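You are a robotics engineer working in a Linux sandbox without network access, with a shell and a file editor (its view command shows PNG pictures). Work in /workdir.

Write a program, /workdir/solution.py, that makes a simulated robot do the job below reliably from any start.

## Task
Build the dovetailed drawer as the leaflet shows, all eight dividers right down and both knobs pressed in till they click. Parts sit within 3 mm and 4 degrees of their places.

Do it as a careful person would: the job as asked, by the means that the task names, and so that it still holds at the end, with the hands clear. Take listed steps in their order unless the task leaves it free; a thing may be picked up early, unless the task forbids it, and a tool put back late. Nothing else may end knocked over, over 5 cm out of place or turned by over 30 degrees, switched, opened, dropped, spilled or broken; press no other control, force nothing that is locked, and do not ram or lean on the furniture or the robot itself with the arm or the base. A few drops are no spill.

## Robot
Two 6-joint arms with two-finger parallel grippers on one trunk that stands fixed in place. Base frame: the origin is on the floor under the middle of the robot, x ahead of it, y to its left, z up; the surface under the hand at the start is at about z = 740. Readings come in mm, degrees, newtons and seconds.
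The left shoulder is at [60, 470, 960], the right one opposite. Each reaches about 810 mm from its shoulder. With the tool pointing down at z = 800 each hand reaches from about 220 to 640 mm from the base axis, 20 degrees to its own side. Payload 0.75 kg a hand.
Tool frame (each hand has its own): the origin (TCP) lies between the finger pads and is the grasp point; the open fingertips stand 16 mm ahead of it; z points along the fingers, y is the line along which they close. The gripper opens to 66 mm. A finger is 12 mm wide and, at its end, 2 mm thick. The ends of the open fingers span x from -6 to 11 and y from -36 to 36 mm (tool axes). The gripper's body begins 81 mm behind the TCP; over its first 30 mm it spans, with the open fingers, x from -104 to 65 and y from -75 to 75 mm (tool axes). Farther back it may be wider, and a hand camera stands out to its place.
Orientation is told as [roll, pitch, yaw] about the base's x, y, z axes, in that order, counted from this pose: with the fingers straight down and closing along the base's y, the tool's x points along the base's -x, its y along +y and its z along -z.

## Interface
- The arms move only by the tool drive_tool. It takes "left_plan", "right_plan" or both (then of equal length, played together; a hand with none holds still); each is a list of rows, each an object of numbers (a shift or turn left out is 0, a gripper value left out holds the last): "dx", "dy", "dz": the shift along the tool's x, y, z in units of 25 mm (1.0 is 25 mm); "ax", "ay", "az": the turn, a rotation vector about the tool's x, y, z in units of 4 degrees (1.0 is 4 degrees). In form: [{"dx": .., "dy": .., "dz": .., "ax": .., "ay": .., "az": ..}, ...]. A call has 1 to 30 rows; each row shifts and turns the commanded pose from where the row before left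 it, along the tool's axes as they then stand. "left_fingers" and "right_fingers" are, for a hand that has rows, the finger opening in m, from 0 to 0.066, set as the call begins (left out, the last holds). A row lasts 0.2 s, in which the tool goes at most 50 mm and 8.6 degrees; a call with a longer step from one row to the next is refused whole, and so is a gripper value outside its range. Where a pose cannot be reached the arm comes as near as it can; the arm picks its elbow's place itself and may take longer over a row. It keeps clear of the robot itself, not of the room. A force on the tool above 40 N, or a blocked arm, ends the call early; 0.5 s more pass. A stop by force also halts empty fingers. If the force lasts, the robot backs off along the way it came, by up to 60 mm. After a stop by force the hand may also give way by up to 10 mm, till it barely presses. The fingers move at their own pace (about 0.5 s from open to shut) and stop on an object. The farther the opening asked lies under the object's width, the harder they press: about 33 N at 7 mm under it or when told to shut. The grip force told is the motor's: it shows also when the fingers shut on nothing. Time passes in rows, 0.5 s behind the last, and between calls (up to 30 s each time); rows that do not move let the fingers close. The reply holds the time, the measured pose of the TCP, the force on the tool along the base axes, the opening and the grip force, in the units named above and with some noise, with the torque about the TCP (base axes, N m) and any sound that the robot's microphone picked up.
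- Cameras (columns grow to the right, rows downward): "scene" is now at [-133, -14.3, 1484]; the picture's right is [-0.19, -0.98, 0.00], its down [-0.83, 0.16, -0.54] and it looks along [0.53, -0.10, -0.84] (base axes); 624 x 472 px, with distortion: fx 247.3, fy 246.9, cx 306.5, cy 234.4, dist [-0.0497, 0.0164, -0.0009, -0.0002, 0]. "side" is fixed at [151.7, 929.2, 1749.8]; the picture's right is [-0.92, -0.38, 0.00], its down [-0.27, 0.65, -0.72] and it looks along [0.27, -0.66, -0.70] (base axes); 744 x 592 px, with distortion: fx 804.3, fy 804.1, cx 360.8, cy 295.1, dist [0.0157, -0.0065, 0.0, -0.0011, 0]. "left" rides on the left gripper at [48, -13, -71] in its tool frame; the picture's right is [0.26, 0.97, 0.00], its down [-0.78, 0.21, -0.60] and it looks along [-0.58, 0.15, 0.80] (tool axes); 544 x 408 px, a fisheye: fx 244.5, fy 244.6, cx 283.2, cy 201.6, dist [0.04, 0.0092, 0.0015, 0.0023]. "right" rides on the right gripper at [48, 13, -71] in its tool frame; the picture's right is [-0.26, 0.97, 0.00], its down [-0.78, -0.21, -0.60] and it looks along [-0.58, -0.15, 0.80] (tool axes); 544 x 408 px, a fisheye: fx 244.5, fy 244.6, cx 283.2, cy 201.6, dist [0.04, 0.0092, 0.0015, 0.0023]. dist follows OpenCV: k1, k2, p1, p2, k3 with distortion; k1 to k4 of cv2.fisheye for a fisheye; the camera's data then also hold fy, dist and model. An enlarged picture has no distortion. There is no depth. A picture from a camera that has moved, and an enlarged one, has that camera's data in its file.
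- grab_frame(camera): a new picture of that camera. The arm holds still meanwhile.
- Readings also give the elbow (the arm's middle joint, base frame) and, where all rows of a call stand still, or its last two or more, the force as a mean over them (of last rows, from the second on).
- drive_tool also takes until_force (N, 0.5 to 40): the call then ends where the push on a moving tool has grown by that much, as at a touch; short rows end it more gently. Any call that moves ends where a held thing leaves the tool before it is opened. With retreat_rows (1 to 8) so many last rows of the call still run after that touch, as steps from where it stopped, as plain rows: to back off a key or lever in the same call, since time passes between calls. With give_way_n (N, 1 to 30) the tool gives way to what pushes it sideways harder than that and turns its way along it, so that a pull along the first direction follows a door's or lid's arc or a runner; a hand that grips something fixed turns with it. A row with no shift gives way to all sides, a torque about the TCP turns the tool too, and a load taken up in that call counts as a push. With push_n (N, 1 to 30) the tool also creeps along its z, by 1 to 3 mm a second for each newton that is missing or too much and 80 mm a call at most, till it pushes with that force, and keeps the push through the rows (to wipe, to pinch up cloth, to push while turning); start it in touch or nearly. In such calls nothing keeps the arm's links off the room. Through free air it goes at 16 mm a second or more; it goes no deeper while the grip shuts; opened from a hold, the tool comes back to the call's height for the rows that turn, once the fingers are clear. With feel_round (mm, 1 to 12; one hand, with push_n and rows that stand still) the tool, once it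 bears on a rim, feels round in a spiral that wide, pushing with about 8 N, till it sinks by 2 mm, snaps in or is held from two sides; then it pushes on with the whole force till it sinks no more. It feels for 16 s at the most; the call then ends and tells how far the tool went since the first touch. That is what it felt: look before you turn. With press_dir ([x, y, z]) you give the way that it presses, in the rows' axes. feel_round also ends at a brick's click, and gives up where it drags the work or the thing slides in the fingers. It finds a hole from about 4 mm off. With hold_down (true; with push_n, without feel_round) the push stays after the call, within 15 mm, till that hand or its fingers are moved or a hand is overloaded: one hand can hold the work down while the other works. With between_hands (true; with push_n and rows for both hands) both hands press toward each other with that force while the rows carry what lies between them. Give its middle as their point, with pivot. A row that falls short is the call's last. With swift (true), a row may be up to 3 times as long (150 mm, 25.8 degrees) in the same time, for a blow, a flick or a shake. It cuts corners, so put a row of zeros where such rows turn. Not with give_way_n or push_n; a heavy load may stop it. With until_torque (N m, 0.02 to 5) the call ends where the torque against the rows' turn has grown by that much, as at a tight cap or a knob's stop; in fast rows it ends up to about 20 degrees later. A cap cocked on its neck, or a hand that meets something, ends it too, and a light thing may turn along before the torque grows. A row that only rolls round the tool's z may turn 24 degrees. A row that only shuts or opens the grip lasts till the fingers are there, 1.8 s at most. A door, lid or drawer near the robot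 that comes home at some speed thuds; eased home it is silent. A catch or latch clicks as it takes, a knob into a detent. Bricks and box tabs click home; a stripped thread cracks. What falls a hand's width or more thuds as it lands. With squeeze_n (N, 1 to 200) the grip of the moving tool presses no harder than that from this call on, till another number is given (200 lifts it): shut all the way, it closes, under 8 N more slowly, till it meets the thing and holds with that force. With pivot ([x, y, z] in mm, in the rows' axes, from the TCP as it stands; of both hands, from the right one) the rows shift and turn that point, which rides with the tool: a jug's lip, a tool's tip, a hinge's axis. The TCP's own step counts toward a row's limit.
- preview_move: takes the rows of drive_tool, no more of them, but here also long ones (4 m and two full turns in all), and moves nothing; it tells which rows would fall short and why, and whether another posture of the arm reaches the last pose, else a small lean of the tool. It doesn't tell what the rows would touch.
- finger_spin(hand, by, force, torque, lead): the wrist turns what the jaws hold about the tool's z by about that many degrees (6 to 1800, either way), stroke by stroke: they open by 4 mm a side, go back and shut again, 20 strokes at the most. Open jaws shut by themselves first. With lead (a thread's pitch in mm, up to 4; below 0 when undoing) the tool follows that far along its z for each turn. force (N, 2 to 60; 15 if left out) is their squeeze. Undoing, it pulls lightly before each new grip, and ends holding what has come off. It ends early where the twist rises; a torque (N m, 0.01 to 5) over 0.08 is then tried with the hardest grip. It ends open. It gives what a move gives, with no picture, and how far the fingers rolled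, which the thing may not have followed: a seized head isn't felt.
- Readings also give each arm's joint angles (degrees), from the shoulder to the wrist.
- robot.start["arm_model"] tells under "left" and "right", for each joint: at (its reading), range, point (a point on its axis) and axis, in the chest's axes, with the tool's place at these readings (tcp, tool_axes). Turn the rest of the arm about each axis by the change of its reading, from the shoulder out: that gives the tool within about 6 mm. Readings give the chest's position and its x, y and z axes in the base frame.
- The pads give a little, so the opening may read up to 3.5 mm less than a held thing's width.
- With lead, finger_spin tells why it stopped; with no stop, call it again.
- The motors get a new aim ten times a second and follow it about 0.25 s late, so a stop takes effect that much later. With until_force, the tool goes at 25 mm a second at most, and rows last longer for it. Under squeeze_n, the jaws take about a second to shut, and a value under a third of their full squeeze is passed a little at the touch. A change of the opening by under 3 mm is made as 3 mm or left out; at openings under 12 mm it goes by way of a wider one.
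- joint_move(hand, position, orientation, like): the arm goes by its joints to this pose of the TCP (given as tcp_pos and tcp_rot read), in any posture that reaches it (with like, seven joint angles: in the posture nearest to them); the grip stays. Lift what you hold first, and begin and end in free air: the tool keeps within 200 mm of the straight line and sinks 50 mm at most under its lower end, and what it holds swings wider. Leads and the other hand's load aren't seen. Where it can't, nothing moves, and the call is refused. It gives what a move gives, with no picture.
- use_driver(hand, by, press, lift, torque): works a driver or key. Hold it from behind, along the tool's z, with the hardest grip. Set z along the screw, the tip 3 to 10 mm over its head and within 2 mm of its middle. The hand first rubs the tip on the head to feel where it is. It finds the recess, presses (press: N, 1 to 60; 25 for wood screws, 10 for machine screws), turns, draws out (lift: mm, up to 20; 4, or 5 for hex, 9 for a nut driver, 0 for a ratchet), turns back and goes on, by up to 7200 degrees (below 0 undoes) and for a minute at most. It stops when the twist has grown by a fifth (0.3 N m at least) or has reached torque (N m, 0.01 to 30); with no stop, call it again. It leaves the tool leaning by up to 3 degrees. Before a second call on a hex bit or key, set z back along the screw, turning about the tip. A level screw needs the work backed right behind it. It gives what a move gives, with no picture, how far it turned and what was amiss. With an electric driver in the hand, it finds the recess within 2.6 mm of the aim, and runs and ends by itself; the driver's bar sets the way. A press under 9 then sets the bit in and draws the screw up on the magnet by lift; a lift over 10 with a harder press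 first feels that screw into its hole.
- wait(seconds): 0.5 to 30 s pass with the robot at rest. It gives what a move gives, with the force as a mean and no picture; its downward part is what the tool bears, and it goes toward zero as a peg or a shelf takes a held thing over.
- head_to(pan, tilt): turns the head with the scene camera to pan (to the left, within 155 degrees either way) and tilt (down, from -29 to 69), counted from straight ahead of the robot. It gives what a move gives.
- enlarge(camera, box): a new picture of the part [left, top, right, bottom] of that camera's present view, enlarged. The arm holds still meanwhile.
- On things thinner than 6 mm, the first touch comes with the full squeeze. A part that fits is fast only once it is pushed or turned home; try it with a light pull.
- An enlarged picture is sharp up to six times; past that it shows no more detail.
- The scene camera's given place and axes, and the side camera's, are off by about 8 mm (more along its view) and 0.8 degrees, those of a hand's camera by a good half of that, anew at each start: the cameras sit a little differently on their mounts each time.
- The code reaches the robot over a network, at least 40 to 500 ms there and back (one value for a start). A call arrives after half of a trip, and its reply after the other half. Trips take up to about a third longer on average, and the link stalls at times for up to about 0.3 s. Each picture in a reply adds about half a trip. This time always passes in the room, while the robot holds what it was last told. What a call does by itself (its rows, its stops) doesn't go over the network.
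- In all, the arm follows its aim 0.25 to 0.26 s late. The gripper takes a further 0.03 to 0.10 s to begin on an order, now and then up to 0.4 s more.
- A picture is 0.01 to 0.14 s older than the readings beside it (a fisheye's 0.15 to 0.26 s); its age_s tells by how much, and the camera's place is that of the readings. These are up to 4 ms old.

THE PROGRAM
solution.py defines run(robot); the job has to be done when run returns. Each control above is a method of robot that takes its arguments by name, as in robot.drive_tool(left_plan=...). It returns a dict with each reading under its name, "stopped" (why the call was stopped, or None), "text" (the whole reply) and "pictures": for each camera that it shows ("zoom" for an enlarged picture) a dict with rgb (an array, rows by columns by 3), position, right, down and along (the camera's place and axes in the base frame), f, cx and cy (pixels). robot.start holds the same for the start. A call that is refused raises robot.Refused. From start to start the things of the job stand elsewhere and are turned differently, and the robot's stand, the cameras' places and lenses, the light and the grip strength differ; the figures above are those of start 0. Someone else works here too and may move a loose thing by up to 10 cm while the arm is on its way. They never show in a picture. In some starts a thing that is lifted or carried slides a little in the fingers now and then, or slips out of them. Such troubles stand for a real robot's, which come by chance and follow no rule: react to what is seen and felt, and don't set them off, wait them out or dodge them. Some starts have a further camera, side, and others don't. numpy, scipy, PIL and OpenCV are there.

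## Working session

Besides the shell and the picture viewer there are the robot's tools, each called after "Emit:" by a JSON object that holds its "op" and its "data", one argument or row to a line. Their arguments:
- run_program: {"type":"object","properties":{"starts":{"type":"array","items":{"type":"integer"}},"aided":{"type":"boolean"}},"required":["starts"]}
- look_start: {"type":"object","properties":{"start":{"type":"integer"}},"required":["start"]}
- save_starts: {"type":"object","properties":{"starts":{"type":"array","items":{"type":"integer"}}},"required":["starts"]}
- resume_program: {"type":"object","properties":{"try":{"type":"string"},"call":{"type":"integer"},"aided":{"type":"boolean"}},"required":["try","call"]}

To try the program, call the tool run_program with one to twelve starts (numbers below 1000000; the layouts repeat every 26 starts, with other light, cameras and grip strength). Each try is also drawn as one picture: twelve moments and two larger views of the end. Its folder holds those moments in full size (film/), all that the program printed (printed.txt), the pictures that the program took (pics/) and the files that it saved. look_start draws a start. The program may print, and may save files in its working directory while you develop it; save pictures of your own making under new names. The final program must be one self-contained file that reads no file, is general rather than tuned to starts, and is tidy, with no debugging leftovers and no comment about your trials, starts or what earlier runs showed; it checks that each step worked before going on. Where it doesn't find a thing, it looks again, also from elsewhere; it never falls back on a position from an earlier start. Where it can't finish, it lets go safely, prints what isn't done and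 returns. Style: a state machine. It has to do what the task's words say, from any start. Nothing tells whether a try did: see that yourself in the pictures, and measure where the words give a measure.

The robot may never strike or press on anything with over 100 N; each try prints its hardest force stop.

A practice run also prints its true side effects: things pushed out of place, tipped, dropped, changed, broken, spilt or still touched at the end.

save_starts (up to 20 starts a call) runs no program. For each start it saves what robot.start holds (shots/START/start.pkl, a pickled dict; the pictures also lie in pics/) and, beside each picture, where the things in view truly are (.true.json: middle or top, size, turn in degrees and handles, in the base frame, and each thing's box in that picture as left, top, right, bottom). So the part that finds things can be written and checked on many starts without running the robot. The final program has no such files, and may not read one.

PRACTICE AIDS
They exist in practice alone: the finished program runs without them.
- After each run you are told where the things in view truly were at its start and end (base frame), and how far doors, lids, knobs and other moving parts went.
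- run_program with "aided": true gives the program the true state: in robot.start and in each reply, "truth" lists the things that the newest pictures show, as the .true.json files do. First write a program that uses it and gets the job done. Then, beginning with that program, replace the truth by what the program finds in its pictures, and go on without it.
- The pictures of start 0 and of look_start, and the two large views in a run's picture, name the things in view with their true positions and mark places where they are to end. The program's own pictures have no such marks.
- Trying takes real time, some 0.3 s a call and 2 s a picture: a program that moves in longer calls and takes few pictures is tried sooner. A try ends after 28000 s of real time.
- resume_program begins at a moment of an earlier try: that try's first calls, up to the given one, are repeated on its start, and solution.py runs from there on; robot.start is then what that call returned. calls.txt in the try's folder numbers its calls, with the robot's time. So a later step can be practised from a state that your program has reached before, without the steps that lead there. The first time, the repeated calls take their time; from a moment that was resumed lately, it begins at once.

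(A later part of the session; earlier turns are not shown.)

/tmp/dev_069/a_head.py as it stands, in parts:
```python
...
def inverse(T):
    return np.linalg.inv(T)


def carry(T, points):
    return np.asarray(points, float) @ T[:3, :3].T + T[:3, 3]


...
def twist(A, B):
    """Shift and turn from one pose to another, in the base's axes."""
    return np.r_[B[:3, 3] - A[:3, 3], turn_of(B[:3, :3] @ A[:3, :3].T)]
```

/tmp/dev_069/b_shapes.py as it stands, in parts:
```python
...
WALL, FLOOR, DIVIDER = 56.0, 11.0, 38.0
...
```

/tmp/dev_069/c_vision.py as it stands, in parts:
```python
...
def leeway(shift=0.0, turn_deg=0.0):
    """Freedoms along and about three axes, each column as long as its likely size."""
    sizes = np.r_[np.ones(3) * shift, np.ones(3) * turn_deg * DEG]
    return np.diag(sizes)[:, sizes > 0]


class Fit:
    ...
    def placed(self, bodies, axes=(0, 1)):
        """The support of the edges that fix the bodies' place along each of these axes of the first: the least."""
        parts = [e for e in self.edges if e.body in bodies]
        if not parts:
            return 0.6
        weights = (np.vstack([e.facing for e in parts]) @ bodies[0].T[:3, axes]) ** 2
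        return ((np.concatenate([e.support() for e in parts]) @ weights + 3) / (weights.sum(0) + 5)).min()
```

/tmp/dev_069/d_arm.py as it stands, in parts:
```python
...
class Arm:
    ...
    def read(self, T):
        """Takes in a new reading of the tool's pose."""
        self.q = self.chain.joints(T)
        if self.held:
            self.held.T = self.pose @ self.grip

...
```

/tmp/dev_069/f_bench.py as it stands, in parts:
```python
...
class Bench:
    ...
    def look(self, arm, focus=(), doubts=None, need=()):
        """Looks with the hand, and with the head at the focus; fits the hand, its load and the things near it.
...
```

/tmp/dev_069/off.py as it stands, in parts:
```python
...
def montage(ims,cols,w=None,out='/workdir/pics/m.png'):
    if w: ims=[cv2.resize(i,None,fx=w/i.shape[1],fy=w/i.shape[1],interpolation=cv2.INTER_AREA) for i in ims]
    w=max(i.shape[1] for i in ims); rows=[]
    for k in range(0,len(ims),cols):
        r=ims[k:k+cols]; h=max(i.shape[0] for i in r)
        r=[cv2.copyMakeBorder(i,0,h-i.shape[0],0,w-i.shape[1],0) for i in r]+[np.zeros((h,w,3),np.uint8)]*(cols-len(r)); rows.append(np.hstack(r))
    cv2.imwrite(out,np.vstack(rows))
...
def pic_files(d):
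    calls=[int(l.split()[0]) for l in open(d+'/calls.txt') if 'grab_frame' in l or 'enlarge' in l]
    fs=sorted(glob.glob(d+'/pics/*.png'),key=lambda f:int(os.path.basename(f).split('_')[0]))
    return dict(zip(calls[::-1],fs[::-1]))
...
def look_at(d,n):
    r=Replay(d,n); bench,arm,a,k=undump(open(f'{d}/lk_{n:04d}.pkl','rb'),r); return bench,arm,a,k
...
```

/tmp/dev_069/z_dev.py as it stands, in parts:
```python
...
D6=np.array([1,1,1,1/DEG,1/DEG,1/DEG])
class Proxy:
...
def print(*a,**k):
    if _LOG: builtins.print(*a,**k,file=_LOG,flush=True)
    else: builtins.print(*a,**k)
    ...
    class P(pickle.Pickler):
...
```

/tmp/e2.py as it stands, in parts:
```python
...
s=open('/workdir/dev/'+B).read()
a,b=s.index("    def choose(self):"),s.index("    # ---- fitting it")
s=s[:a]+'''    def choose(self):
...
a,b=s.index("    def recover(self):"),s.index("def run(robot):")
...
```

```bash
cd /workdir; grep -n -B2 -A25 "def side\|TAIL" dev/b_shapes.py | head -120; grep -n "" runs/070_start206/calls.txt | sed -n 175,300p | cut -c1-110
```

```text
104-
105-
106:def side_solid():
107-    def wall(start, end, ys, foot):
108-        return box((start, end), ys, (foot, WALL - 5)) + box(np.clip((start, end), -73.3, 73.3), ys, [WALL])
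109-
110-    pieces = [box((-SHOULDER, SHOULDER), (-6, 6), (0, 5.6)), wall(-SHOULDER, SHOULDER, (-6, 0.6), 0),
111-              wall(-SHOULDER, SHOULDER, (-6, 3), 11.4)]
112-    pieces += [wall(start, end, (-6, 6), 11.4) for start, end in spans(-SHOULDER, SHOULDER, LONG_AT, 7)]
113-    tail = box([73.3], (-2.95, 2.95), (0, WALL - 5)) + box([84], (-5.6, 5.6), (0, WALL - 5))
114-    tail += box([73.3], (-1.75, 1.75), [WALL]) + box([82.4], (-3.95, 3.95), [WALL])
115-    return Solid(pieces + mirrored([tail]))
116-
117-
118-def board_solid(thickness, rings=()):
119-    """The back or the face."""
120-    t, z = thickness / 2, (0, WALL)
121-    floor = t - 9.4
122-    pieces = [box((-140, 140), (-t, floor), z), box((-100, 100), (-t, t - 3), z)]
123-    pieces += [box(x, (-t, t), z) for x in spans(-100, 100, SHORT_AT, 7)]
124-    cheeks = [box([SIDE_AT + s * 3.8], [t], z) + box([SIDE_AT + s * 6.2], [floor], z) + box([end], (floor, t), z)
125-              for s, end in ((-1, 100), (1, 140))]
126-    return Solid(pieces + mirrored(cheeks), rings)
127-
128-
129-def divider_solid(half, notches, notched_on_top):
130-    t, c = (-3, 3), 1.45
131-    pieces = [box((-half, half), t, (c, 18.5)) + box((c - half, half - c), t, [0])]
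175:175 371.6 s drive_tool
176:176 371.9 s grab_frame
177:177 375.5 s drive_tool
178:178 377.4 s drive_tool
179:179 380.1 s drive_tool
180:180 380.4 s grab_frame
181:181 381.0 s enlarge
182:182 387.4 s drive_tool
183:183 387.7 s grab_frame
184:184 388.2 s enlarge
185:185 390.6 s drive_tool
186:186 390.9 s grab_frame
187:187 391.3 s enlarge
188:188 394.5 s drive_tool
189:189 397.1 s drive_tool
190:190 399.8 s drive_tool
191:191 402.7 s drive_tool
192:192 402.9 s grab_frame
193:193 403.4 s enlarge
194:194 407.2 s drive_tool
195:195 408.4 s drive_tool
196:196 411.5 s drive_tool
197:197 411.9 s grab_frame
198:198 412.3 s enlarge
199:199 416.2 s drive_tool
200:200 417.9 s drive_tool
201:201 420.9 s drive_tool
202:202 421.2 s grab_frame
203:203 421.6 s enlarge
204:204 425.5 s drive_tool
205:205 427.1 s drive_tool
206:206 430.2 s drive_tool
207:207 430.6 s grab_frame
208:208 431.0 s enlarge
209:209 433.7 s drive_tool
210:210 434.7 s joint_move
211:211 437.4 s drive_tool
212:212 437.7 s grab_frame
213:213 438.2 s enlarge
214:214 440.1 s drive_tool
215:215 441.2 s joint_move
216:216 446.4 s drive_tool
217:217 446.8 s enlarge
218:218 447.2 s enlarge
219:219 447.7 s enlarge
220:220 461.2 s drive_tool
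221:221 461.5 s grab_frame
222:222 462.0 s enlarge
223:223 464.4 s drive_tool
224:224 465.4 s joint_move
225:225 468.4 s drive_tool
226:226 468.8 s grab_frame
227:227 469.3 s enlarge
228:228 471.5 s drive_tool
229:229 471.8 s grab_frame
230:230 472.3 s enlarge
231:231 475.4 s drive_tool
232:232 478.0 s drive_tool
233:233 480.6 s drive_tool
234:234 483.4 s drive_tool
235:235 483.8 s grab_frame
236:236 484.2 s enlarge
237:237 486.5 s drive_tool
238:238 488.2 s drive_tool
239:239 489.8 s drive_tool
240:240 491.9 s drive_tool
241:241 493.5 s drive_tool
242:242 495.1 s drive_tool
243:243 496.6 s drive_tool
244:244 498.9 s drive_tool
245:245 499.2 s grab_frame
246:246 499.6 s enlarge
247:247 502.1 s drive_tool
248:248 504.2 s drive_tool
249:249 504.4 s grab_frame
250:250 504.9 s enlarge
251:251 511.6 s drive_tool
252:252 518.5 s drive_tool
253:253 522.1 s drive_tool
254:254 523.1 s joint_move
255:255 523.4 s grab_frame
256:256 523.9 s enlarge
257:257 526.0 s drive_tool
258:258 526.3 s grab_frame
259:259 529.9 s drive_tool
260:260 531.7 s drive_tool
261:261 534.6 s drive_tool
262:262 534.9 s grab_frame
263:263 535.4 s enlarge
264:264 543.0 s drive_tool
265:265 545.8 s drive_tool
266:266 546.1 s grab_frame
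267:267 546.7 s enlarge
268:268 549.3 s drive_tool
269:269 549.6 s grab_frame
270:270 550.1 s enlarge
271:271 553.6 s drive_tool
272:272 556.3 s drive_tool
273:273 558.9 s drive_tool
274:274 561.5 s drive_tool
275:275 564.1 s drive_tool
276:276 567.0 s drive_tool
277:277 567.3 s grab_frame
278:278 567.7 s enlarge
279:279 571.7 s drive_tool
280:280 573.0 s drive_tool
281:281 576.1 s drive_tool
282:282 576.4 s grab_frame
283:283 576.9 s enlarge
284:284 580.6 s drive_tool
285:285 581.8 s drive_tool
286:286 584.9 s drive_tool
287:287 585.2 s grab_frame
288:288 585.7 s enlarge
289:289 589.3 s drive_tool
290:290 592.2 s drive_tool
291:291 595.2 s drive_tool
292:292 595.5 s grab_frame
293:293 596.0 s enlarge
294:294 598.7 s drive_tool
295:295 600.3 s drive_tool
296:296 602.0 s drive_tool
297:297 604.0 s drive_tool
298:298 605.7 s drive_tool
299:299 607.3 s drive_tool
300:300 608.7 s drive_tool
```

```bash
cd /workdir; ls runs/070_start206/pics | sed -n 1,400p | tr '\n' ' ' | cut -c1-2500; echo; cat dev/off.py; cat dev/z_dev.py; cat /tmp/xb.py /tmp/xs.py dev/rs.sh; ls runs/071_start202/*.pkl | tr '\n' ' ' | sed 's#runs/071_start202/##g'
```

```text
000_left.json 000_left.png 000_right.json 000_right.png 000_scene.json 000_scene.png 000_side.json 000_side.png 005_scene.json 005_scene.png 006_zoom.json 006_zoom.png 007_zoom.json 007_zoom.png 008_zoom.json 008_zoom.png 011_left.json 011_left.png 013_left.json 013_left.png 018_right.json 018_right.png 020_right.json 020_right.png 025_left.json 025_left.png 026_zoom.json 026_zoom.png 034_zoom.json 034_zoom.png 037_left.json 037_left.png 038_zoom.json 038_zoom.png 047_zoom.json 047_zoom.png 052_zoom.json 052_zoom.png 053_zoom.json 053_zoom.png 054_zoom.json 054_zoom.png 057_left.json 057_left.png 058_zoom.json 058_zoom.png 066_zoom.json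 066_zoom.png 069_left.json 069_left.png 070_zoom.json 070_zoom.png 078_zoom.json 078_zoom.png 080_left.json 080_left.png 082_zoom.json 082_zoom.png 090_zoom.json 090_zoom.png 095_left.json 095_left.png 096_zoom.json 096_zoom.png 098_left.json 098_left.png 1005_left.json 1005_left.png 1006_zoom.json 1006_zoom.png 1008_left.json 1008_left.png 1012_left.json 1012_left.png 1013_zoom.json 1013_zoom.png 1015_left.json 1015_left.png 1016_zoom.json 1016_zoom.png 1018_left.json 1018_left.png 1019_zoom.json 1019_zoom.png 1024_left.json 1024_left.png 1025_zoom.json 1025_zoom.png 1034_left.json 1034_left.png 1035_zoom.json 1035_zoom.png 103_left.json 103_left.png 1046_zoom.json 1046_zoom.png 1047_zoom.json 1047_zoom.png 1048_zoom.json 1048_zoom.png 104_zoom.json 104_zoom.png 1050_left.json 1050_left.png 1051_zoom.json 1051_zoom.png 1053_left.json 1053_left.png 1054_zoom.json 1054_zoom.png 1060_left.json 1060_left.png 1061_zoom.json 1061_zoom.png 1065_left.json 1065_left.png 109_left.json 109_left.png 110_zoom.json 110_zoom.png 113_left.json 113_left.png 114_zoom.json 114_zoom.png 119_left.json 119_left.png 121_zoom.json 121_zoom.png 124_left.json 124_left.png 125_zoom.json 125_zoom.png 132_left.json 132_left.png 133_zoom.json 133_zoom.png 138_right.json 138_right.png 139_zoom.json 139_zoom.png 141_right.json 141_right.png 147_right.json 147_right.png 148_zoom.json 148_zoom.png 151_right.json 151_right.png 152_zoom.json 152_zoom.png 154_right.json 154_right.png 155_zoom.json 155_zoom.png 164_right.json 164_right.png 165_zoom.json 165_zoom.png 171_left.json 171_left.png 172_zoom.json 172_zoom.png 178_left.json 178_left.png 180_zoom.json 180_zoom.png 183_left.json 183_left.png 184_zoom.json 184_zoom.png 186_left.json 186_left.png 194_zoom.json 194_zoom.png 195_zoom.json 195_zoom.png 196_zoom.json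 196_zoom.png 197_zoom.json 197_zoom.png 19

import pickle,json,glob,time,sys,os
for _f in sorted(glob.glob('/workdir/dev/[a-y]_*.py')): exec(compile(open(_f).read(),_f,'exec'))
np.set_printoptions(precision=2,suppress=True,linewidth=200,floatmode='fixed',sign=' ')
def load(path):
    p=pickle.load(open(path+'.pkl','rb')) if os.path.exists(path+'.pkl') else json.load(open(path+'.json'))
    p['rgb']=cv2.imread(path+'.png')[:,:,::-1].copy(); return p
def start(n): return pickle.load(open(f'/workdir/shots/{n%26}/start.pkl','rb'))
def truth_things(n):
    th={}
    for f in glob.glob(f'/workdir/shots/{n%26}/pics/*.true.json'):
        for t in json.load(open(f))['things']: th[(t['name'],tuple(t['centre']))]=t
    return list(th.values())
def truth_bodies(n):
    out=[];L=[];S=[];K=[]
    for t in truth_things(n):
        x,y,_=t['centre'];a=t['yaw']*DEG;nm=t['name']
        if 'bottom' in nm: out.append(Body('bottom',flat(x,y,740,a)))
        elif 'side' in nm: out.append(Body('side',flat(x,y,740,a-np.pi/2)))
        elif 'back' in nm: out.append(Body('back',flat(x,y,740,a)))
        elif 'face' in nm: out.append(Body('face',flat(x,y,740,a)))
        elif 'long' in nm: L.append((x,y,a))
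        elif 'short' in nm: S.append((x,y,a))
        elif 'knob' in nm: K.append((x,y,a))
    for G,h,k,n_ in((L,'long_holder','long',3),(S,'short_holder','short',5)):
        G=np.array(G); c=G.mean(0); d=G[np.argmax(G[:,1])]-G[np.argmin(G[:,1])]; a=np.arctan2(-d[0],d[1])
        H=flat(c[0],c[1],740,a); out.append(Body(h,H))
        out+=[Body(k,H@pose((0,(i-(n_-1)/2)*35,8))) for i in range(n_)]
    c=np.mean(K,0); H=flat(c[0],c[1],740,c[2]+np.pi/2); out.append(Body('tray',H))
    out+=[Body('knob',H@pose((7.8,s*30,20))) for s in(-1,1)]
    return out
def draw(view,fit=None,bodies=None,scale=1,crop=None):
    im=np.clip(view.rgb,0,255).astype(np.uint8)[:,:,::-1].copy()
    if scale!=1: im=cv2.resize(im,None,fx=scale,fy=scale,interpolation=cv2.INTER_CUBIC)
    if fit is not None: es=[e for e in fit.edges if e.view is view]
    else:
        es=[e for e in(Edges(view,b,bodies,4) for b in bodies) if len(e)]
        for e in es: e.search(4)
    for e in es:
        uv=(view.pixels(e.points())+.5)*scale-.5
        for (u,v),s in zip(uv,e.support()):
            cv2.circle(im,(int(u*16),int(v*16)),14,(0,255,0) if s>.5 else (255,255,0) if s>.2 else (0,0,255),-1,cv2.LINE_AA,4)
    return im
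def montage(ims,cols,w=None,out='/workdir/pics/m.png'):
    if w: ims=[cv2.resize(i,None,fx=w/i.shape[1],fy=w/i.shape[1],interpolation=cv2.INTER_AREA) for i in ims]
    w=max(i.shape[1] for i in ims); rows=[]
    for k in range(0,len(ims),cols):
        r=ims[k:k+cols]; h=max(i.shape[0] for i in r)
        r=[cv2.copyMakeBorder(i,0,h-i.shape[0],0,w-i.shape[1],0) for i in r]+[np.zeros((h,w,3),np.uint8)]*(cols-len(r)); rows.append(np.hstack(r))
    cv2.imwrite(out,np.vstack(rows))
def plot(series,size=(460,330),title=''):
    im=np.full((size[1],size[0],3),255,np.uint8); P=np.vstack([np.c_[x,y] for x,y,*_ in series]); lo,hi=P.min(0),P.max(0); hi=hi+1e-9
    f=lambda x,y:np.c_[40+(np.array(x)-lo[0])/(hi[0]-lo[0])*(size[0]-50),size[1]-25-(np.array(y)-lo[1])/(hi[1]-lo[1])*(size[1]-45)].astype(np.int32)
    for (x,y,*o),c in zip(series,[(200,0,0),(0,0,220),(0,150,0),(0,140,200),(150,0,150),(90,90,90)]*5):
        p=f(x,y)
        if not o: cv2.polylines(im,[p],False,c,1,cv2.LINE_AA)
        for q in p: cv2.circle(im,tuple(map(int,q)),2,c,-1)
    for t,at in((title,(60,14)),('%.2f'%lo[0],(35,size[1]-6)),('%.2f'%hi[0],(size[0]-50,size[1]-6)),('%.2f'%lo[1],(0,size[1]-25)),('%.2f'%hi[1],(0,25))): cv2.putText(im,t,at,0,.42,(0,0,0),1)
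    return im
_draw=draw
exec(open('/workdir/dev/z_dev.py').read().split('CUR={}')[0]); draw=_draw
np.set_printoptions(precision=2,suppress=True,linewidth=200,floatmode='fixed',sign=' ')
def pic_files(d):
    calls=[int(l.split()[0]) for l in open(d+'/calls.txt') if 'grab_frame' in l or 'enlarge' in l]
    fs=sorted(glob.glob(d+'/pics/*.png'),key=lambda f:int(os.path.basename(f).split('_')[0]))
    return dict(zip(calls[::-1],fs[::-1]))
class Replay:
    """serves the pictures of a run from call n+1 on"""
    def __init__(s,d,n): s.d,s.n=d,n
    def pic(s):
        s.n+=1; f=pic_files(s.d)[s.n]; p=load(f[:-4]); p['position']=p.get('position'); return {'pictures':{f[:-4].split('_')[-1]:p}}
    def grab_frame(s,camera): return s.pic()
    def enlarge(s,camera,box): return s.pic()
def look_at(d,n):
    r=Replay(d,n); bench,arm,a,k=undump(open(f'{d}/lk_{n:04d}.pkl','rb'),r); return bench,arm,a,k
def checkpoint(f):
    return undump(open(f,'rb'),Replay(os.path.dirname(f),int(os.path.basename(f).split('_')[1])))

# ================================================================ dev harness
import pickle,time,io,os,traceback
np.set_printoptions(precision=1,suppress=True,linewidth=200,floatmode='fixed',sign=' ')
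D6=np.array([1,1,1,1/DEG,1/DEG,1/DEG])
class Proxy:
    def __init__(s,robot,n): s.r,s.n,s.start,s.Refused=robot,n,robot.start,robot.Refused
    def __getattr__(s,k):
        f=getattr(s.r,k)
        def g(**a):
            s.n+=1; r=f(**a)
            if r.get('stopped'): print('   STOP',s.n,r['stopped'])
            for key in r:
                if key not in s.r.start and key not in ('stopped','text','pictures','truth') and 'mean' not in key and 'allow a turn' not in key and k not in ('grab_frame','enlarge'): print('   NOTE',s.n,key,str(r[key])[:200])
            return r
        return g
import builtins
_LOG=open('log.txt','w') if __name__!='__main__' and 'load' not in globals() else None
def print(*a,**k):
    if _LOG: builtins.print(*a,**k,file=_LOG,flush=True)
    else: builtins.print(*a,**k)
def _shared():
    d={('solid',k):v for k,v in SOLIDS.items()}
    d.update({('cls',k):v for k,v in globals().items() if isinstance(v,type) and v.__module__==__name__})
    d.update({('f',k):v for k,v in FINGERS.items()}); d.update({('palm',0):PALM,('link',0):LINK,('deck',0):DECK})
    return d
def dump(state,robot,name):
    ids={id(v):k for k,v in _shared().items()}; ids[id(robot)]=('robot',0)
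    class P(pickle.Pickler):
        def persistent_id(s,o):
            if isinstance(o,np.ndarray) and o.ndim==3 and o.size>1e5: return ('big',0)
            return ids.get(id(o))
    with open(name,'wb') as f: P(f).dump(state)
def undump(f,robot):
    d=_shared(); d['robot',0]=robot; d['big',0]=None
    class U(pickle.Unpickler):
        def persistent_load(s,k): return d[tuple(k)]
    return U(f).load()
def draw(view,fit):
    im=np.clip(view.rgb,0,255).astype(np.uint8)[:,:,::-1].copy()
    for e in fit.edges:
        if e.view is view:
            for (u,v),s in zip(view.pixels(e.points()),e.support()):
                cv2.circle(im,(int(u*16),int(v*16)),12,(0,255,0) if s>.5 else (255,255,0) if s>.2 else (0,0,255),-1,cv2.LINE_AA,4)
    return im
CUR={}
def status():
    b=CUR.get('b'); o=''
    try:
        if b.arm and b.arm.held: o=' off '+str(b.offset()*D6)
    except Exception: pass
    return o
_look=Bench.look
def look(self,arm,*a,**k):
    T0,G0,t=arm.pose,arm.grip,time.time(); n=self.rig.robot.n
    if DUMP_LOOKS: dump((self,arm,a,k),self.rig.robot,f'lk_{n:04d}.pkl')
    try: fit=_look(self,arm,*a,**k)
    except Trouble as e: print('  look',n,'FAILED',e); raise
    part=CUR['b'].jobs[0].part if CUR['b'].jobs else None
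    print('  look',n,'corr',twist(T0,arm.pose)*D6,'sup',' '.join('%.2f'%fit.support(view=v)[0] for v in fit.views),*(['part %.2f/%d'%fit.support([part]),'pl %.2f'%fit.placed([part]),'foc %.2f'%fit.placed([b for b in (a[0] if a else ()) if b is not arm.held])] if part else []),*(['grip',twist(np.eye(4),arm.grip@inverse(G0))*D6] if arm.held else []),status(),'%.0fs'%(time.time()-t))
    with open('groups.txt','a') as f: f.write(repr((n,[(g[0].kind,round(float(fit.support(g)[0]),2),fit.support(g)[1]) for g in self.groups if fit.support(g)[1]]))+'\n')
    ims=[draw(v,fit) for v in fit.views]; h=ims[0].shape[0]
    cv2.imwrite(f'L_{n:04d}.jpg',np.hstack([cv2.resize(i,(i.shape[1]*h//i.shape[0],h),interpolation=cv2.INTER_AREA) for i in ims]),[1,88])
    return fit
Bench.look=look
_mend=Builder.mend_for
def mend_for(self,*a):
    m=_mend(self,*a); print('checked',self.job.name,self.offset()*D6,self.end_heights(),'slack %.1f'%self.bench.slack() if self.job.kind=='face' else '','->',m and m.__name__); return m
Builder.mend_for=mend_for
_follow=Arm.follow
def follow(self,path,*a,**k):
    q0=self.q
    try: _follow(self,path,*a,**k)
    finally:
        with open('moves.txt','a') as f: f.write(repr((self.rig.robot.n,self.hand,k.get('learning',.3)>0,self.held.kind if self.held else '',[np.round(v/DEG,3).tolist() for v in (q0,path[-1],self.q,self.chain.joints(self.aim),self.heading*DEG)]))+'\n')
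        if VERBOSE: print('  move',self.rig.robot.n,self.hand[0],len(path),'miss',twist(self.calibration.tool(path[-1]),self.pose)*D6,'F',np.round(self.rig.reply[self.hand+'_contact_force']),'w',self.opening,status())
Arm.follow=follow
VERBOSE=True; DUMP_LOOKS=True; RESUME=None; STOP=lambda b,state:False; PATCH=lambda b,state:state
def run(robot):
    t=time.time()
    if RESUME:
        robot=Proxy(robot,RESUME[1]); state=undump(io.BytesIO(RESUME[0]),robot); b=state.__self__
        CUR["b"]=b; state=PATCH(b,state)
    else:
        robot=Proxy(robot,0); b=Builder(robot); state=b.begin
    CUR['b']=b
    while state and not STOP(b,state):
        dump(state,robot,f'ck_{robot.n:04d}_{state.__name__}.pkl')
        print(f'[{robot.n}] {state.__name__}',b.jobs[0].name if b.jobs else '','t=%.0f real=%.0f'%(b.rig.reply['t'],time.time()-t))
        if state.__name__=='reach':
            g=b.job.grasp; print('  grasp',g.arm.hand,'tilt %.0f at %.0f open %.0f/%.0f cost %.1f'%(np.arcsin(g.hold[0,2])/DEG,carry(g.hold,(2.5,0,TIP))[0],g.opening,g.release,g.cost),'drop',g.drop,'top',g.from_top,'inner',(lambda S:(S[:3,3]-g.arm.chain.shoulder)@S[:3,0]*g.lead<0)(b.bench.seat(b.job.kind,b.job.place)@g.flip),'unseen',g.hold[0,0]*g.lead<0)
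        try: state=b.step(state) if hasattr(b,'step') else state()
        except Exception:
            print(traceback.format_exc()[-900:]); builtins.print(traceback.format_exc()[-400:]); break
    print('END real %.0f'%(time.time()-t)); builtins.print('END real %.0f left %d'%(time.time()-t,len(b.jobs)),[(j.name,j.troubles) for j in b.done+b.jobs if j.troubles])
_step=Builder.step
def step(self,state):
    def f():
        try: return state()
        except Trouble: raise
        except Exception: print('Error',traceback.format_exc()[-900:]); builtins.print(traceback.format_exc()[-400:]); raise
    class S:
        def __call__(s): return f()
        def __eq__(s,o): return state==o
    return _step(self,S())
Builder.step=step
DROPS=None
_lift=Builder.lift_out
def lift_out(self):
    j=self.job; arm=self.arm
    if DROPS and not j.troubles and not j.stopovers and DROPS(self):
        r=np.random.default_rng(int(abs(arm.pose[0,3])*1000)); h=r.uniform(25,75); T=lifted(arm.pose,h); arm.line(T,10,learning=0)
        v=r.normal(size=3)*(14,4,6)*DEG*min(1,h/60); s=r.normal(size=3)*(12,12,0)*(h>45); print('   DROP',j.name,'h %.0f'%h,v/DEG,s)
        arm.line(pose(s)@about(arm.held.centre(),arm.held.T[:3,:3]@v)@T,10,learning=0)
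        arm.set_fingers(40); arm.set_fingers(0); raise Trouble('dropped on purpose')
    _lift(self)
Builder.lift_out=lift_out
_find=Fallen.find
def ffind(self,*a):
    s=_find(self,*a); p=self.part; print('   fallen',p.kind,'%.2f'%s,p.centre(),Rotation.from_matrix(p.T[:3,:3]).as_euler('ZYX',degrees=True))
    if _LOG and len(self.views)>1:
        fit=Fit(self.views,[p],self.others); fit.gather(4); [e.search(4) for e in fit.edges]; ims=[draw(v,fit) for v in self.views]; h=ims[0].shape[0]
        cv2.imwrite(f'F_{CUR["b"].rig.robot.n:04d}.jpg',np.hstack([cv2.resize(i,(i.shape[1]*h//i.shape[0],h),interpolation=cv2.INTER_AREA) for i in ims]),[1,88])
    return s
Fallen.find=ffind
_de=Builder.look
def _lk(self):
    r=_de(self)
    if self.job.kind in('long','short'): print('     ends',self.divider_ends().ravel())
    return r
Builder.look=_lk

MOVES=None
def _shift(b,group,what):
    r=np.random.default_rng(int(abs(group[0].T[0,3])*1000)); a=r.uniform(0,2*np.pi); d=r.uniform(10,100); yaw=r.normal()*10
    T=pose((d*np.cos(a),d*np.sin(a),0))@about(group[0].T[:3,3],EZ*yaw*DEG)@group[0].T
    if T[0,3]>300: print('   MOVED',what,'%.0f at %.0f yaw %.0f'%(d,a/DEG,yaw)); put(group,T)
_pg=Builder.plan_grasp
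def plan_grasp(self,parts):
    j=self.job
    if MOVES and not j.troubles and not j.stopovers and MOVES(self): _shift(self,self.bench.group_of(parts[0]),j.name)
    return _pg(self,parts)
Builder.plan_grasp=plan_grasp
_cal=Builder.calibrate
def calibrate(self):
    r=_cal(self)
    if MOVES and MOVES(self): _shift(self,self.bench.built,'bottom')
    return r
Builder.calibrate=calibrate
STOP=lambda b,s: len(b.done)>=3 or b.rig.robot.n>330
STOP=lambda b,s: len(b.done)>CUR.setdefault('d',len(b.done)) or b.rig.robot.n>800
#!/bin/bash
# rs.sh checkpoint.pkl [extra python file] : builds a solution.py that resumes from the checkpoint
cd /workdir; python - "$1" > /tmp/resume.py <<'P'
import sys,base64,zlib,os
f=sys.argv[1]; n=int(os.path.basename(f).split('_')[1])
print("import base64,zlib\nRESUME=(zlib.decompress(base64.b64decode(%r)),%d)"%(base64.b64encode(zlib.compress(open(f,'rb').read())),n))
P
dev/mk.sh z_dev.py /tmp/resume.py $2
ck_0000_begin.pkl ck_0002_survey.pkl ck_0007_calibrate.pkl ck_0016_slide_bottom.pkl ck_0027_slide_bottom.pkl ck_0038_slide_bottom.pkl ck_0049_choose.pkl ck_0049_reach.pkl ck_0049_slide_bottom.pkl ck_0054_take.pkl ck_0058_lift.pkl ck_0061_bring.pkl ck_0066_stand_side.pkl ck_0073_release.pkl ck_0075_check.pkl ck_0077_push_wall.pkl ck_0086_check.pkl ck_0088_choose.pkl ck_0088_reach.pkl ck_0094_take.pkl ck_0098_lift.pkl ck_0101_bring.pkl ck_0104_stand_side.pkl ck_0114_release.pkl ck_0116_check.pkl ck_0118_push_wall.pkl ck_0128_check.pkl ck_0130_choose.pkl ck_0130_reach.pkl ck_0134_take.pkl ck_0138_lift.pkl ck_0141_bring.pkl ck_0145_start_board.pkl ck_0156_catch_second_tail.pkl ck_0171_lower_board.pkl ck_0181_release.pkl ck_0183_check.pkl lk_0008.pkl lk_0010.pkl lk_0013.pkl lk_0015.pkl lk_0018.pkl lk_0029.pkl lk_0040.pkl lk_0052.pkl lk_0055.pkl lk_0059.pkl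 lk_0064.pkl lk_0067.pkl lk_0075.pkl lk_0079.pkl lk_0086.pkl lk_0092.pkl lk_0095.pkl lk_0099.pkl lk_0102.pkl lk_0105.pkl lk_0116.pkl lk_0121.pkl lk_0128.pkl lk_0132.pkl lk_0135.pkl lk_0139.pkl lk_0143.pkl lk_0146.pkl lk_0154.pkl lk_0159.pkl lk_0164.pkl lk_0169.pkl lk_0179.pkl lk_0183.pkl 
```

```bash
cd /workdir; grep -n -A34 "start_board the back" runs/071_start202/log.txt | cut -c1-220; sed -n 296,320p dev/i_build.py; cat /tmp/pf.py
```

```text
128:[145] start_board the back t=300 real=248
129-  move 146 l 3 miss [ 1.3  1.1 -0.9  0.2  0.1  0.1] F [-7.0 10.0  1.0] w 15.7  off [-1.4 -6.1 65.0 -0.3 -0.1  0.1]
130-  look 146 corr [-0.4 -0.6  0.1 -0.1  0.0 -0.0] sup 0.78 0.83 part 0.80/360 pl 0.75 foc 0.78 grip [-0.0 -0.0  0.0  0.0 -0.0 -0.0]  off [-0.9 -5.6 65.1 -0.1 -0.2  0.0] 3s
131-  move 149 l 7 miss [ 0.1 -0.6 -0.5  0.1  0.0 -0.1] F [-7.0 10.0  0.0] w 15.7  off [ 0.0 -0.0 58.0 -0.1 -0.0 -0.1]
132-  move 150 l 8 miss [ 0.7 -0.7  0.6 -0.2 -0.2 -0.1] F [-4.0  7.0  1.0] w 15.7  off [-0.8  0.4 59.2  0.2  0.2 -0.1]
133-  move 151 l 8 miss [ 0.4 -0.8  1.1 -0.1 -0.1 -0.1] F [-6.0  7.0 -0.0] w 15.7  off [-0.3  0.4 59.6  0.1  0.1 -0.1]
134-  move 152 l 8 miss [-0.9  0.3  0.4  0.1  0.0 -0.1] F [-6.0  9.0  0.0] w 15.7  off [ 0.9 -1.1 58.9 -0.1 -0.0 -0.1]
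135-  move 153 l 8 miss [-1.1 -0.5 -1.0 -0.1  0.0 -0.1] F [-8.0 10.0 -0.0] w 15.7  off [ 1.1 -0.1 57.5  0.1 -0.0 -0.1]
136-  move 154 l 9 miss [-0.4 -0.0  4.8 -0.2 -0.2  0.3] F [-2.0  4.0  6.0] w 15.7  off [ 0.3 -0.2 50.9  0.2  0.1  0.3]
137-  look 154 corr [-0.5 -0.0  0.2 -0.1  0.0 -0.1] sup 0.80 0.76 part 0.80/360 pl 0.73 foc 0.71 grip [ 0.6  0.1 -0.1  0.1 -3.0 -0.0]  off [ 2.1 -0.1 50.1  0.2 -2.9  0.2] 3s
138-[156] catch_second_tail the back t=320 real=266
139-  move 157 l 10 miss [ 0.7 -0.7 -0.0  0.1 -0.1  0.2] F [-1.0  2.0 -7.0] w 15.7  off [ 1.3  0.4 55.0 -0.1 -3.2  0.2]
140-  move 158 l 1 miss [ 0.8 -0.9  0.9  0.1 -0.1  0.2] F [-0.0  1.0 -7.0] w 15.7  off [ 1.3  0.6 55.9 -0.1 -3.2  0.2]
141-  move 159 l 10 miss [ 2.1  0.3  4.0 -0.0 -0.1  0.1] F [ 10.0 -11.0  -2.0] w 15.7  off [-0.2 -0.2 50.0  0.0  0.1  0.1]
142-  look 159 corr [-0.6 -0.1  0.4 -0.1 -0.0 -0.0] sup 0.80 0.73 part 0.80/355 pl 0.73 foc 0.68 grip [ 0.6 -0.0 -0.0  0.1 -3.4  0.2]  off [ 2.9 -0.2 49.2 -0.0 -3.4 -0.1] 3s
143-  move 162 l 11 miss [ 1.0 -0.3  0.1  0.0 -0.1  0.3] F [ 0.0 -0.0 -7.0] w 15.7  off [ 1.9  0.2 55.1 -0.0 -3.2  0.3]
144-  move 163 l 2 miss [ 0.7  1.0 -0.2  0.0 -0.0  0.4] F [  9.0 -12.0  -4.0] w 15.7  off [ 3.1 -1.3 54.9  0.0 -3.3  0.4]
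145-  move 164 l 10 miss [ 2.3  0.0  4.9 -0.2 -0.1  0.2] F [ 10.0 -10.0  -1.0] w 15.7  off [  1.7   0.1  50.9   0.2   0.1   0.2]
146-  look 164 corr [-0.7 -0.0  0.1 -0.1  0.1 -0.1] sup 0.82 0.72 part 0.81/357 pl 0.76 foc 0.67 grip [ 0.6  0.0 -0.1  0.1 -3.1 -0.0]  off [ 4.3  0.2 49.9  0.2 -3.1  0.1] 3s
147-  move 167 l 11 miss [ 0.5  0.1 -1.1  0.1  0.4  0.5] F [-2.0  2.0 -9.0] w 15.7  off [ 4.1 -0.5 53.8 -0.1 -3.7  0.5]
148-  move 168 l 7 miss [-0.3 -0.2  0.7 -0.0  0.2  0.6] F [-7.0  9.0 -1.0] w 15.7  off [-1.5 -0.2 55.6  0.0 -3.5  0.6]
149-  move 169 l 10 miss [-0.4  0.8 -0.4  0.2  0.5  0.4] F [ 2.0 -3.0  2.0] w 15.7  off [-1.3 -1.4 45.4 -0.2 -0.5  0.4]
150-  look 169 corr [-0.7  0.1 -0.2 -0.1  0.0 -0.0] sup 0.77 0.71 part 0.79/388 pl 0.78 foc 0.65 grip [ 0.2  0.0  0.0 -0.0 -1.1 -0.2]  off [-0.5 -0.6 44.8 -0.0 -1.6 -0.0] 3s
151-[171] lower_board the back t=346 real=295
152-  move 172 l 3 miss [-0.2  0.5  0.5  0.2  0.1  0.3] F [ 2.0 -2.0  4.0] w 15.7  off [ 0.2 -1.3 36.5 -0.2 -0.1  0.3]
153-  move 173 l 3 miss [-0.7  0.1  0.7  0.3  0.1  0.3] F [ 1.0 -2.0  4.0] w 15.7  off [ 0.7 -1.1 26.7 -0.3 -0.1  0.3]
154-  move 174 l 3 miss [-0.7  0.3 -0.0  0.3  0.3  0.2] F [-0.0  1.0  2.0] w 15.7  off [ 0.8 -1.3 16.9 -0.4 -0.3  0.2]
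155-  move 175 l 4 miss [-0.9  0.2 -0.9  0.1  0.1 -0.0] F [  8.0 -13.0  -6.0] w 15.7  off [ 1.0 -4.3 16.1 -0.1 -0.1 -0.0]
156-  move 176 l 1 miss [-0.6 -0.8  0.2  0.1  0.1  0.1] F [-7.0 12.0  1.0] w 15.7  off [ 0.7 -2.5 17.2 -0.1 -0.1  0.1]
157-  move 177 l 3 miss [-1.2 -0.1  0.1  0.0  0.2 -0.1] F [ 2.0 -2.0  4.0] w 15.7  off [ 1.3 -3.1  6.0 -0.1 -0.2 -0.1]
158-  move 178 l 3 miss [-0.7 -0.1  1.1 -0.1  0.1  0.4] F [ 0.0 -2.0  8.0] w 15.7  off [ 0.8 -3.2 -0.9  0.1 -0.1  0.4]
159-  move 179 l 7 miss [-0.1  1.3  0.3 -0.0  0.2  0.7] F [-7.0 12.0  2.0] w 15.7  off [ 0.0  1.4 -0.8 -0.0 -0.2  0.7]
160-  look 179 corr [-0.4 -0.3  0.3 -0.1  0.1 -0.0] sup 0.84 0.78 part 0.82/373 pl 0.72 foc 0.76 grip [ 0.1 -0.1 -0.2 -0.1  0.1  0.1]  off [-0.7 -0.0 -0.3  0.1 -0.2 -0.2] 3s
161-[181] release the back t=360 real=310
162-  move 183 l 6 miss [ 0.8 -0.4  2.6 -0.1 -0.1  0.6] F [-0.0  1.0 -6.0] w 37.7 
        raise Trouble("it does not hang in the fingers as it was taken")

    def lift_out(self):
        """Lifts the held part; a side or a knob at its seat is first drawn back."""
        arm, outward = self.arm, dict(side=-EY, knob=-EX).get(self.job.kind)
        if outward is not None and np.linalg.norm(self.offset()[:3]) < 14:
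            arm.line(pose(self.seat[:3, :3] @ outward * 16) @ arm.pose, 3, learning=0)
        arm.line(arm.overhead(arm.pose), 10, learning=0)

    def bring(self):
        arm, job = self.use(self.arm), self.job
        job.grasp, job.flip = Grasp(arm, job.part, inverse(arm.grip)), np.eye(4)
        if not job.grasp.from_top:
            return self.hand_over
        limit = Grasp.STOPOVER * (1.3 + job.stopovers)
        if job.grasp.plan_seating(self.seat, edge_points(self.bench.bodies, job.part), limit) >= limit:
            return self.stop_over
        job.flip = job.grasp.flip
        arm.travel(arm.overhead(self.tool_for(Grasp.LANDINGS[job.kind])))
        self.look()
        if apart(inverse(job.grasp.hold), arm.grip)[1] > 10 * DEG:
            raise Trouble("it has turned in the fingers")
        return dict(side=self.stand_side, back=self.start_board, face=self.start_board, knob=self.start_knob,
                    long=self.start_divider, short=self.start_divider)[job.kind]

exec(open('/workdir/dev/off.py').read())
d=sys.argv[1]; P=pic_files(d); ns=[int(a) for a in sys.argv[4:]]
ims=[]
for n in ns:
    k=min(k for k in P if k>=n); im=cv2.imread(P[k]); cv2.putText(im,str(k),(5,20),0,.7,(0,255,0),2); ims.append(im)
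montage(ims,int(sys.argv[2]),int(sys.argv[3]))
```

```bash
cd /workdir; cat > /tmp/v1.py <<'E'
exec(open('/workdir/dev/off.py').read())
d='runs/071_start202'; P=pic_files(d)
ims=[cv2.imread(P[n]) for n in (156,166)]+[cv2.imread(P[n]) for n in (155,165)]
print([i.shape for i in ims])
montage(ims,2,760)
E
python /tmp/v1.py
```

```text
[(471, 624, 3), (471, 624, 3), (408, 544, 3), (408, 544, 3)]
```

View /workdir/pics/m.png

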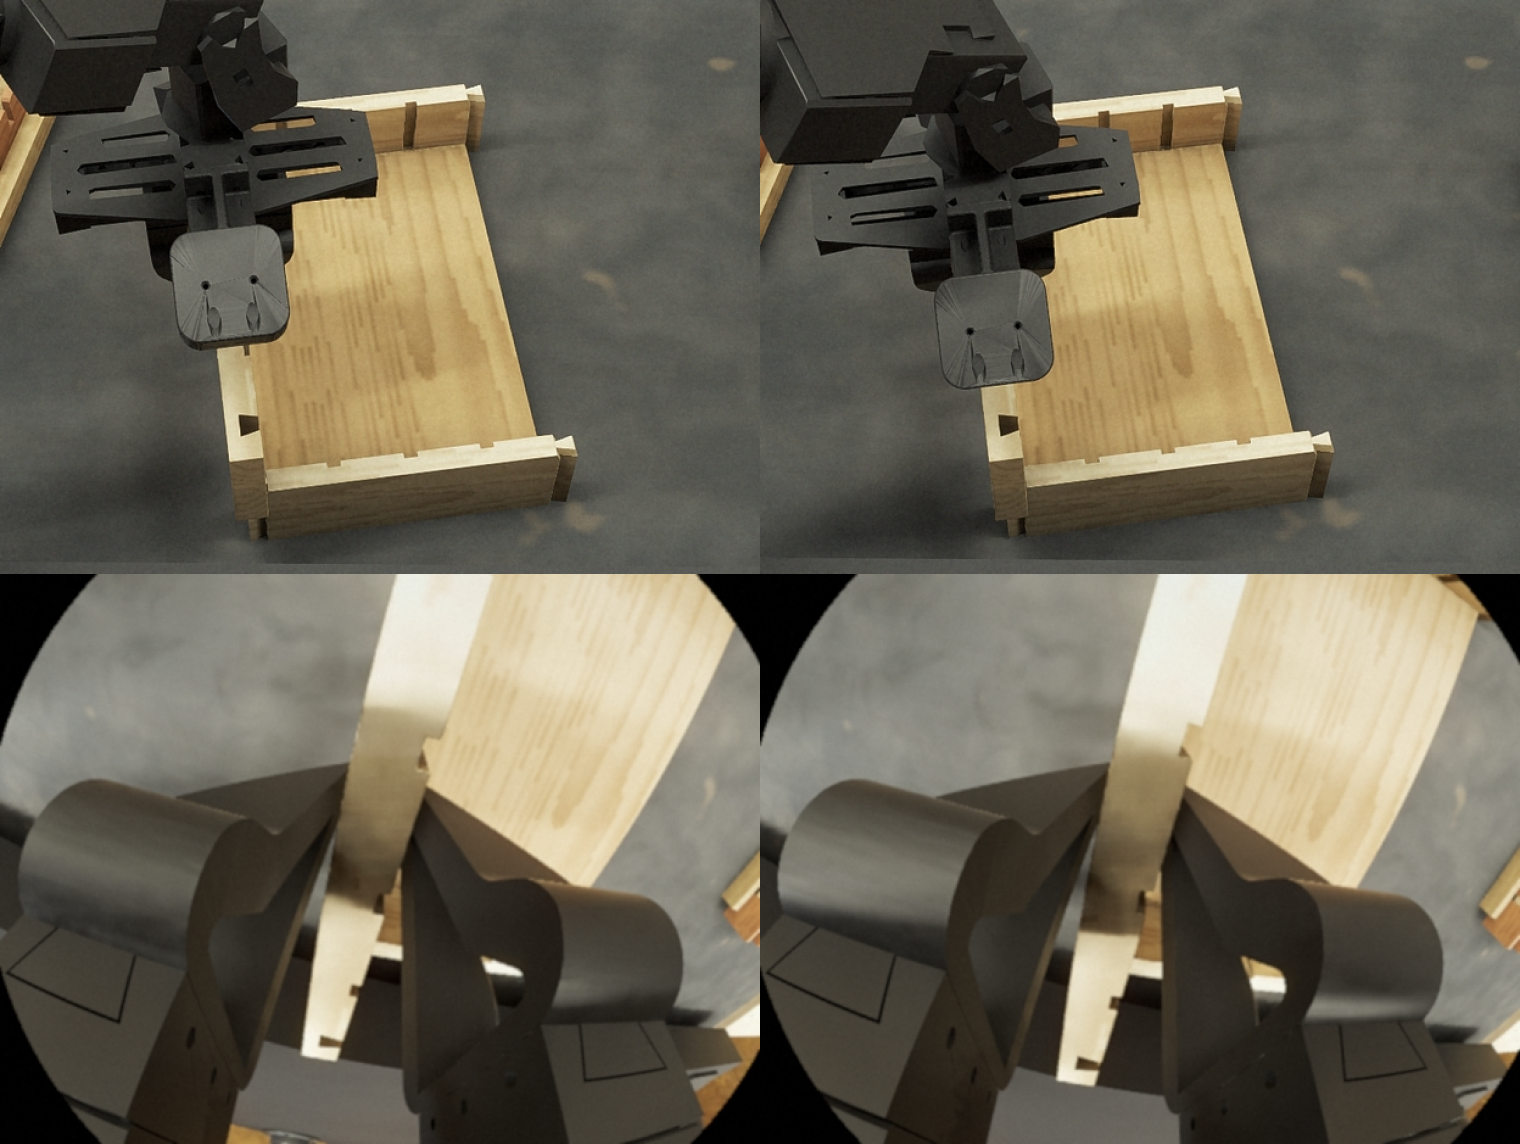

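```bash
cd /workdir; cat > /tmp/v2.py <<'E'
exec(open('/workdir/dev/off.py').read())
np.set_printoptions(precision=1)
def one(d,n):
    bench,arm,a,k=look_at(d,n); B0=bench.bottom.T
    sides=[b for b in bench.built if b.kind=='side']
    doubts={s:leeway(np.array([1,2,2]),np.array([4,1,1])) for s in sides}
    try: fit=bench.look(arm,a[0],doubts)
    except Trouble as e: print(n,e); return
    B=bench.bottom.T; board=arm.held
    tops=[carry(inverse(board.T)@s.T,[(sg*79,0,WALL) for sg in(-1,1)]) for s in sides]
    tops=[t[np.abs(t[:,1]).argmin()] for t in tops]
    print(n,'bottom',(twist(B0,B)*D6)[[0,1,5]],*[twist(np.eye(4),inverse(B@s.place)@s.T)*D6 for s in sides],'tails in board',*tops,'sup',['%.2f'%fit.placed([s]) for s in sides])
for d,ns in(('runs/071_start202',(143,146,154,159,164,169,179)),('runs/071_start187',(193,201,209,216,224,231)),('runs/071_start185',(184,188,196,200))):
    print(d)
    for n in ns: one(d,n)
E
python /tmp/v2.py
```

```text
runs/071_start202
143 bottom [-0.3 -0.1 -0.0] [-0.2 -0.0  0.2  0.3  0.2 -0.2] [-0.2 -0.4  1.5  0.1 -0.1 -0.1] tails in board [-121.5   14.6  -22.9] [121.5  13.9 -22.5] sup ['0.76', '0.77']
146 bottom [-0.2 -0.0  0.0] [-0.2 -0.1  0.4 -0.0  0.1 -0.1] [ 0.0 -0.2  0.8  0.0 -0.2 -0.1] tails in board [-120.4    9.8   -8.8] [121.9   9.4  -9.3] sup ['0.78', '0.77']
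154 bottom [-0.1 -0.1  0.0] [-0.2 -1.4  0.1 -3.2  0.1  0.3] [ 0.0 -0.1  0.4  0.6 -0.1 -0.1] tails in board [-121.1    4.6   11.8] [119.1   3.7  -0.2] sup ['0.80', '0.73']
159 bottom [ 0.0  0.1  0.1] [-0.3 -1.3  0.4 -3.5  0.1  0.1] [ 0.1  0.5  0.2  0.4 -0.1 -0.1] tails in board [-120.7    4.1   13.9] [118.4   4.3  -0.2] sup ['0.75', '0.74']
164 bottom [-0.5  0.1  0.2] [-0.3 -2.0 -0.0 -5.2  0.2 -0.1] [ 0.1  0.5  0.3  0.2 -0.0 -0.0] tails in board [-121.3    4.1   12.0] [117.0   3.5  -0.1] sup ['0.78', '0.76']
169 bottom [-0.9  0.7  0.5] [-0.1 -0.6  0.5  1.6  0.1  0.1] [ 0.2  0.3  0.1 -0.8 -0.0 -0.0] tails in board [-121.1    4.4   14.9] [ 121.6    4.4    7.8] sup ['0.77', '0.71']
179 bottom [-1.1 -2.0  0.6] [ 0.0 -0.5  1.0  0.2  0.1 -0.3] [ 0.5  0.7  0.5  0.1 -0.5 -0.6] tails in board [-120.0    3.6   57.5] [ 121.7    4.3   55.8] sup ['0.81', '0.80']
runs/071_start187
193 bottom [-0.0  0.0 -0.0] [-0.0 -0.2 -0.1 -0.1  0.1 -0.0] [ 0.0  0.0  0.3  0.3 -0.1 -0.0] tails in board [-122.1    8.8  -10.2] [120.2   8.3  -9.6] sup ['0.77', '0.72']
201 bottom [ 0.7 -0.2 -0.1] [ 0.0  0.4  0.3  3.2  0.1  0.0] [ 0.2 -0.8  0.7 -3.2 -0.0  0.1] tails in board [-123.3    3.6    0.6] [ 119.0    3.0    0.3] sup ['0.75', '0.74']
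209 bottom [-0.1 -0.0 -0.1] [-0.0 -0.1  0.0 -0.0  0.1 -0.0] [ 0.2 -0.1  0.3  0.2  0.0  0.0] tails in board [-123.7    9.6  -10.7] [118.8   9.3  -9.8] sup ['0.79', '0.69']
216 bottom [ 1.1 -0.3 -0.1] [ 0.1  0.4  0.5  4.8  0.1  0.1] [ 0.3 -0.5  0.9 -4.3 -0.1  0.0] tails in board [-124.0    4.3    0.5] [ 118.6    4.0    0.5] sup ['0.73', '0.74']
224 bottom [ 0.0 -0.0 -0.1] [-0.2 -0.4  0.4 -0.2  0.2 -0.1] [ 0.2 -0.4  0.5  0.3 -0.1 -0.1] tails in board [-120.4    9.0   -9.6] [122.5   8.5 -10.2] sup ['0.78', '0.72']
231 bottom [ 0.2 -0.1 -0.1] [ 0.0 -0.5  0.4 -0.3  0.1  0.0] [ 0.2 -0.4  0.6  0.3 -0.2 -0.1] tails in board [-121.3    4.7   10.6] [ 121.5    4.5   10.4] sup ['0.78', '0.71']
runs/071_start185
184 bottom [-0.5 -0.1 -0.0] [-0.0 -0.1  0.6 -0.0  0.1 -0.0] [ 0.1 -0.5  2.1  0.2  0.0  0.0] tails in board [-122.4    9.3   -9.4] [120.4   9.0  -7.8] sup ['0.83', '0.81']
188 bottom [-0.0 -0.3 -0.0] [ 0.1  0.7  1.4  1.8  0.2 -0.1] [ 0.2 -0.9  2.3 -1.9 -0.0 -0.0] tails in board [-122.2    3.9    0.6] [ 120.0    4.4    2.7] sup ['0.75', '0.79']
196 bottom [-0.8 -0.2  0.0] [-0.0 -0.3  0.7  0.0  0.1 -0.1] [ 0.1 -0.4  2.0  0.1  0.0 -0.0] tails in board [-119.6    9.1   -9.1] [123.3   9.8  -8.1] sup ['0.83', '0.81']
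200 bottom [-0.5 -0.0 -0.0] [-0.0 -0.1  0.9 -0.3  0.3 -0.1] [ 0.3 -0.5  1.8  0.7 -0.0 -0.0] tails in board [-120.3    4.2   11.0] [ 122.8    5.5   12.6] sup ['0.73', '0.82']
```

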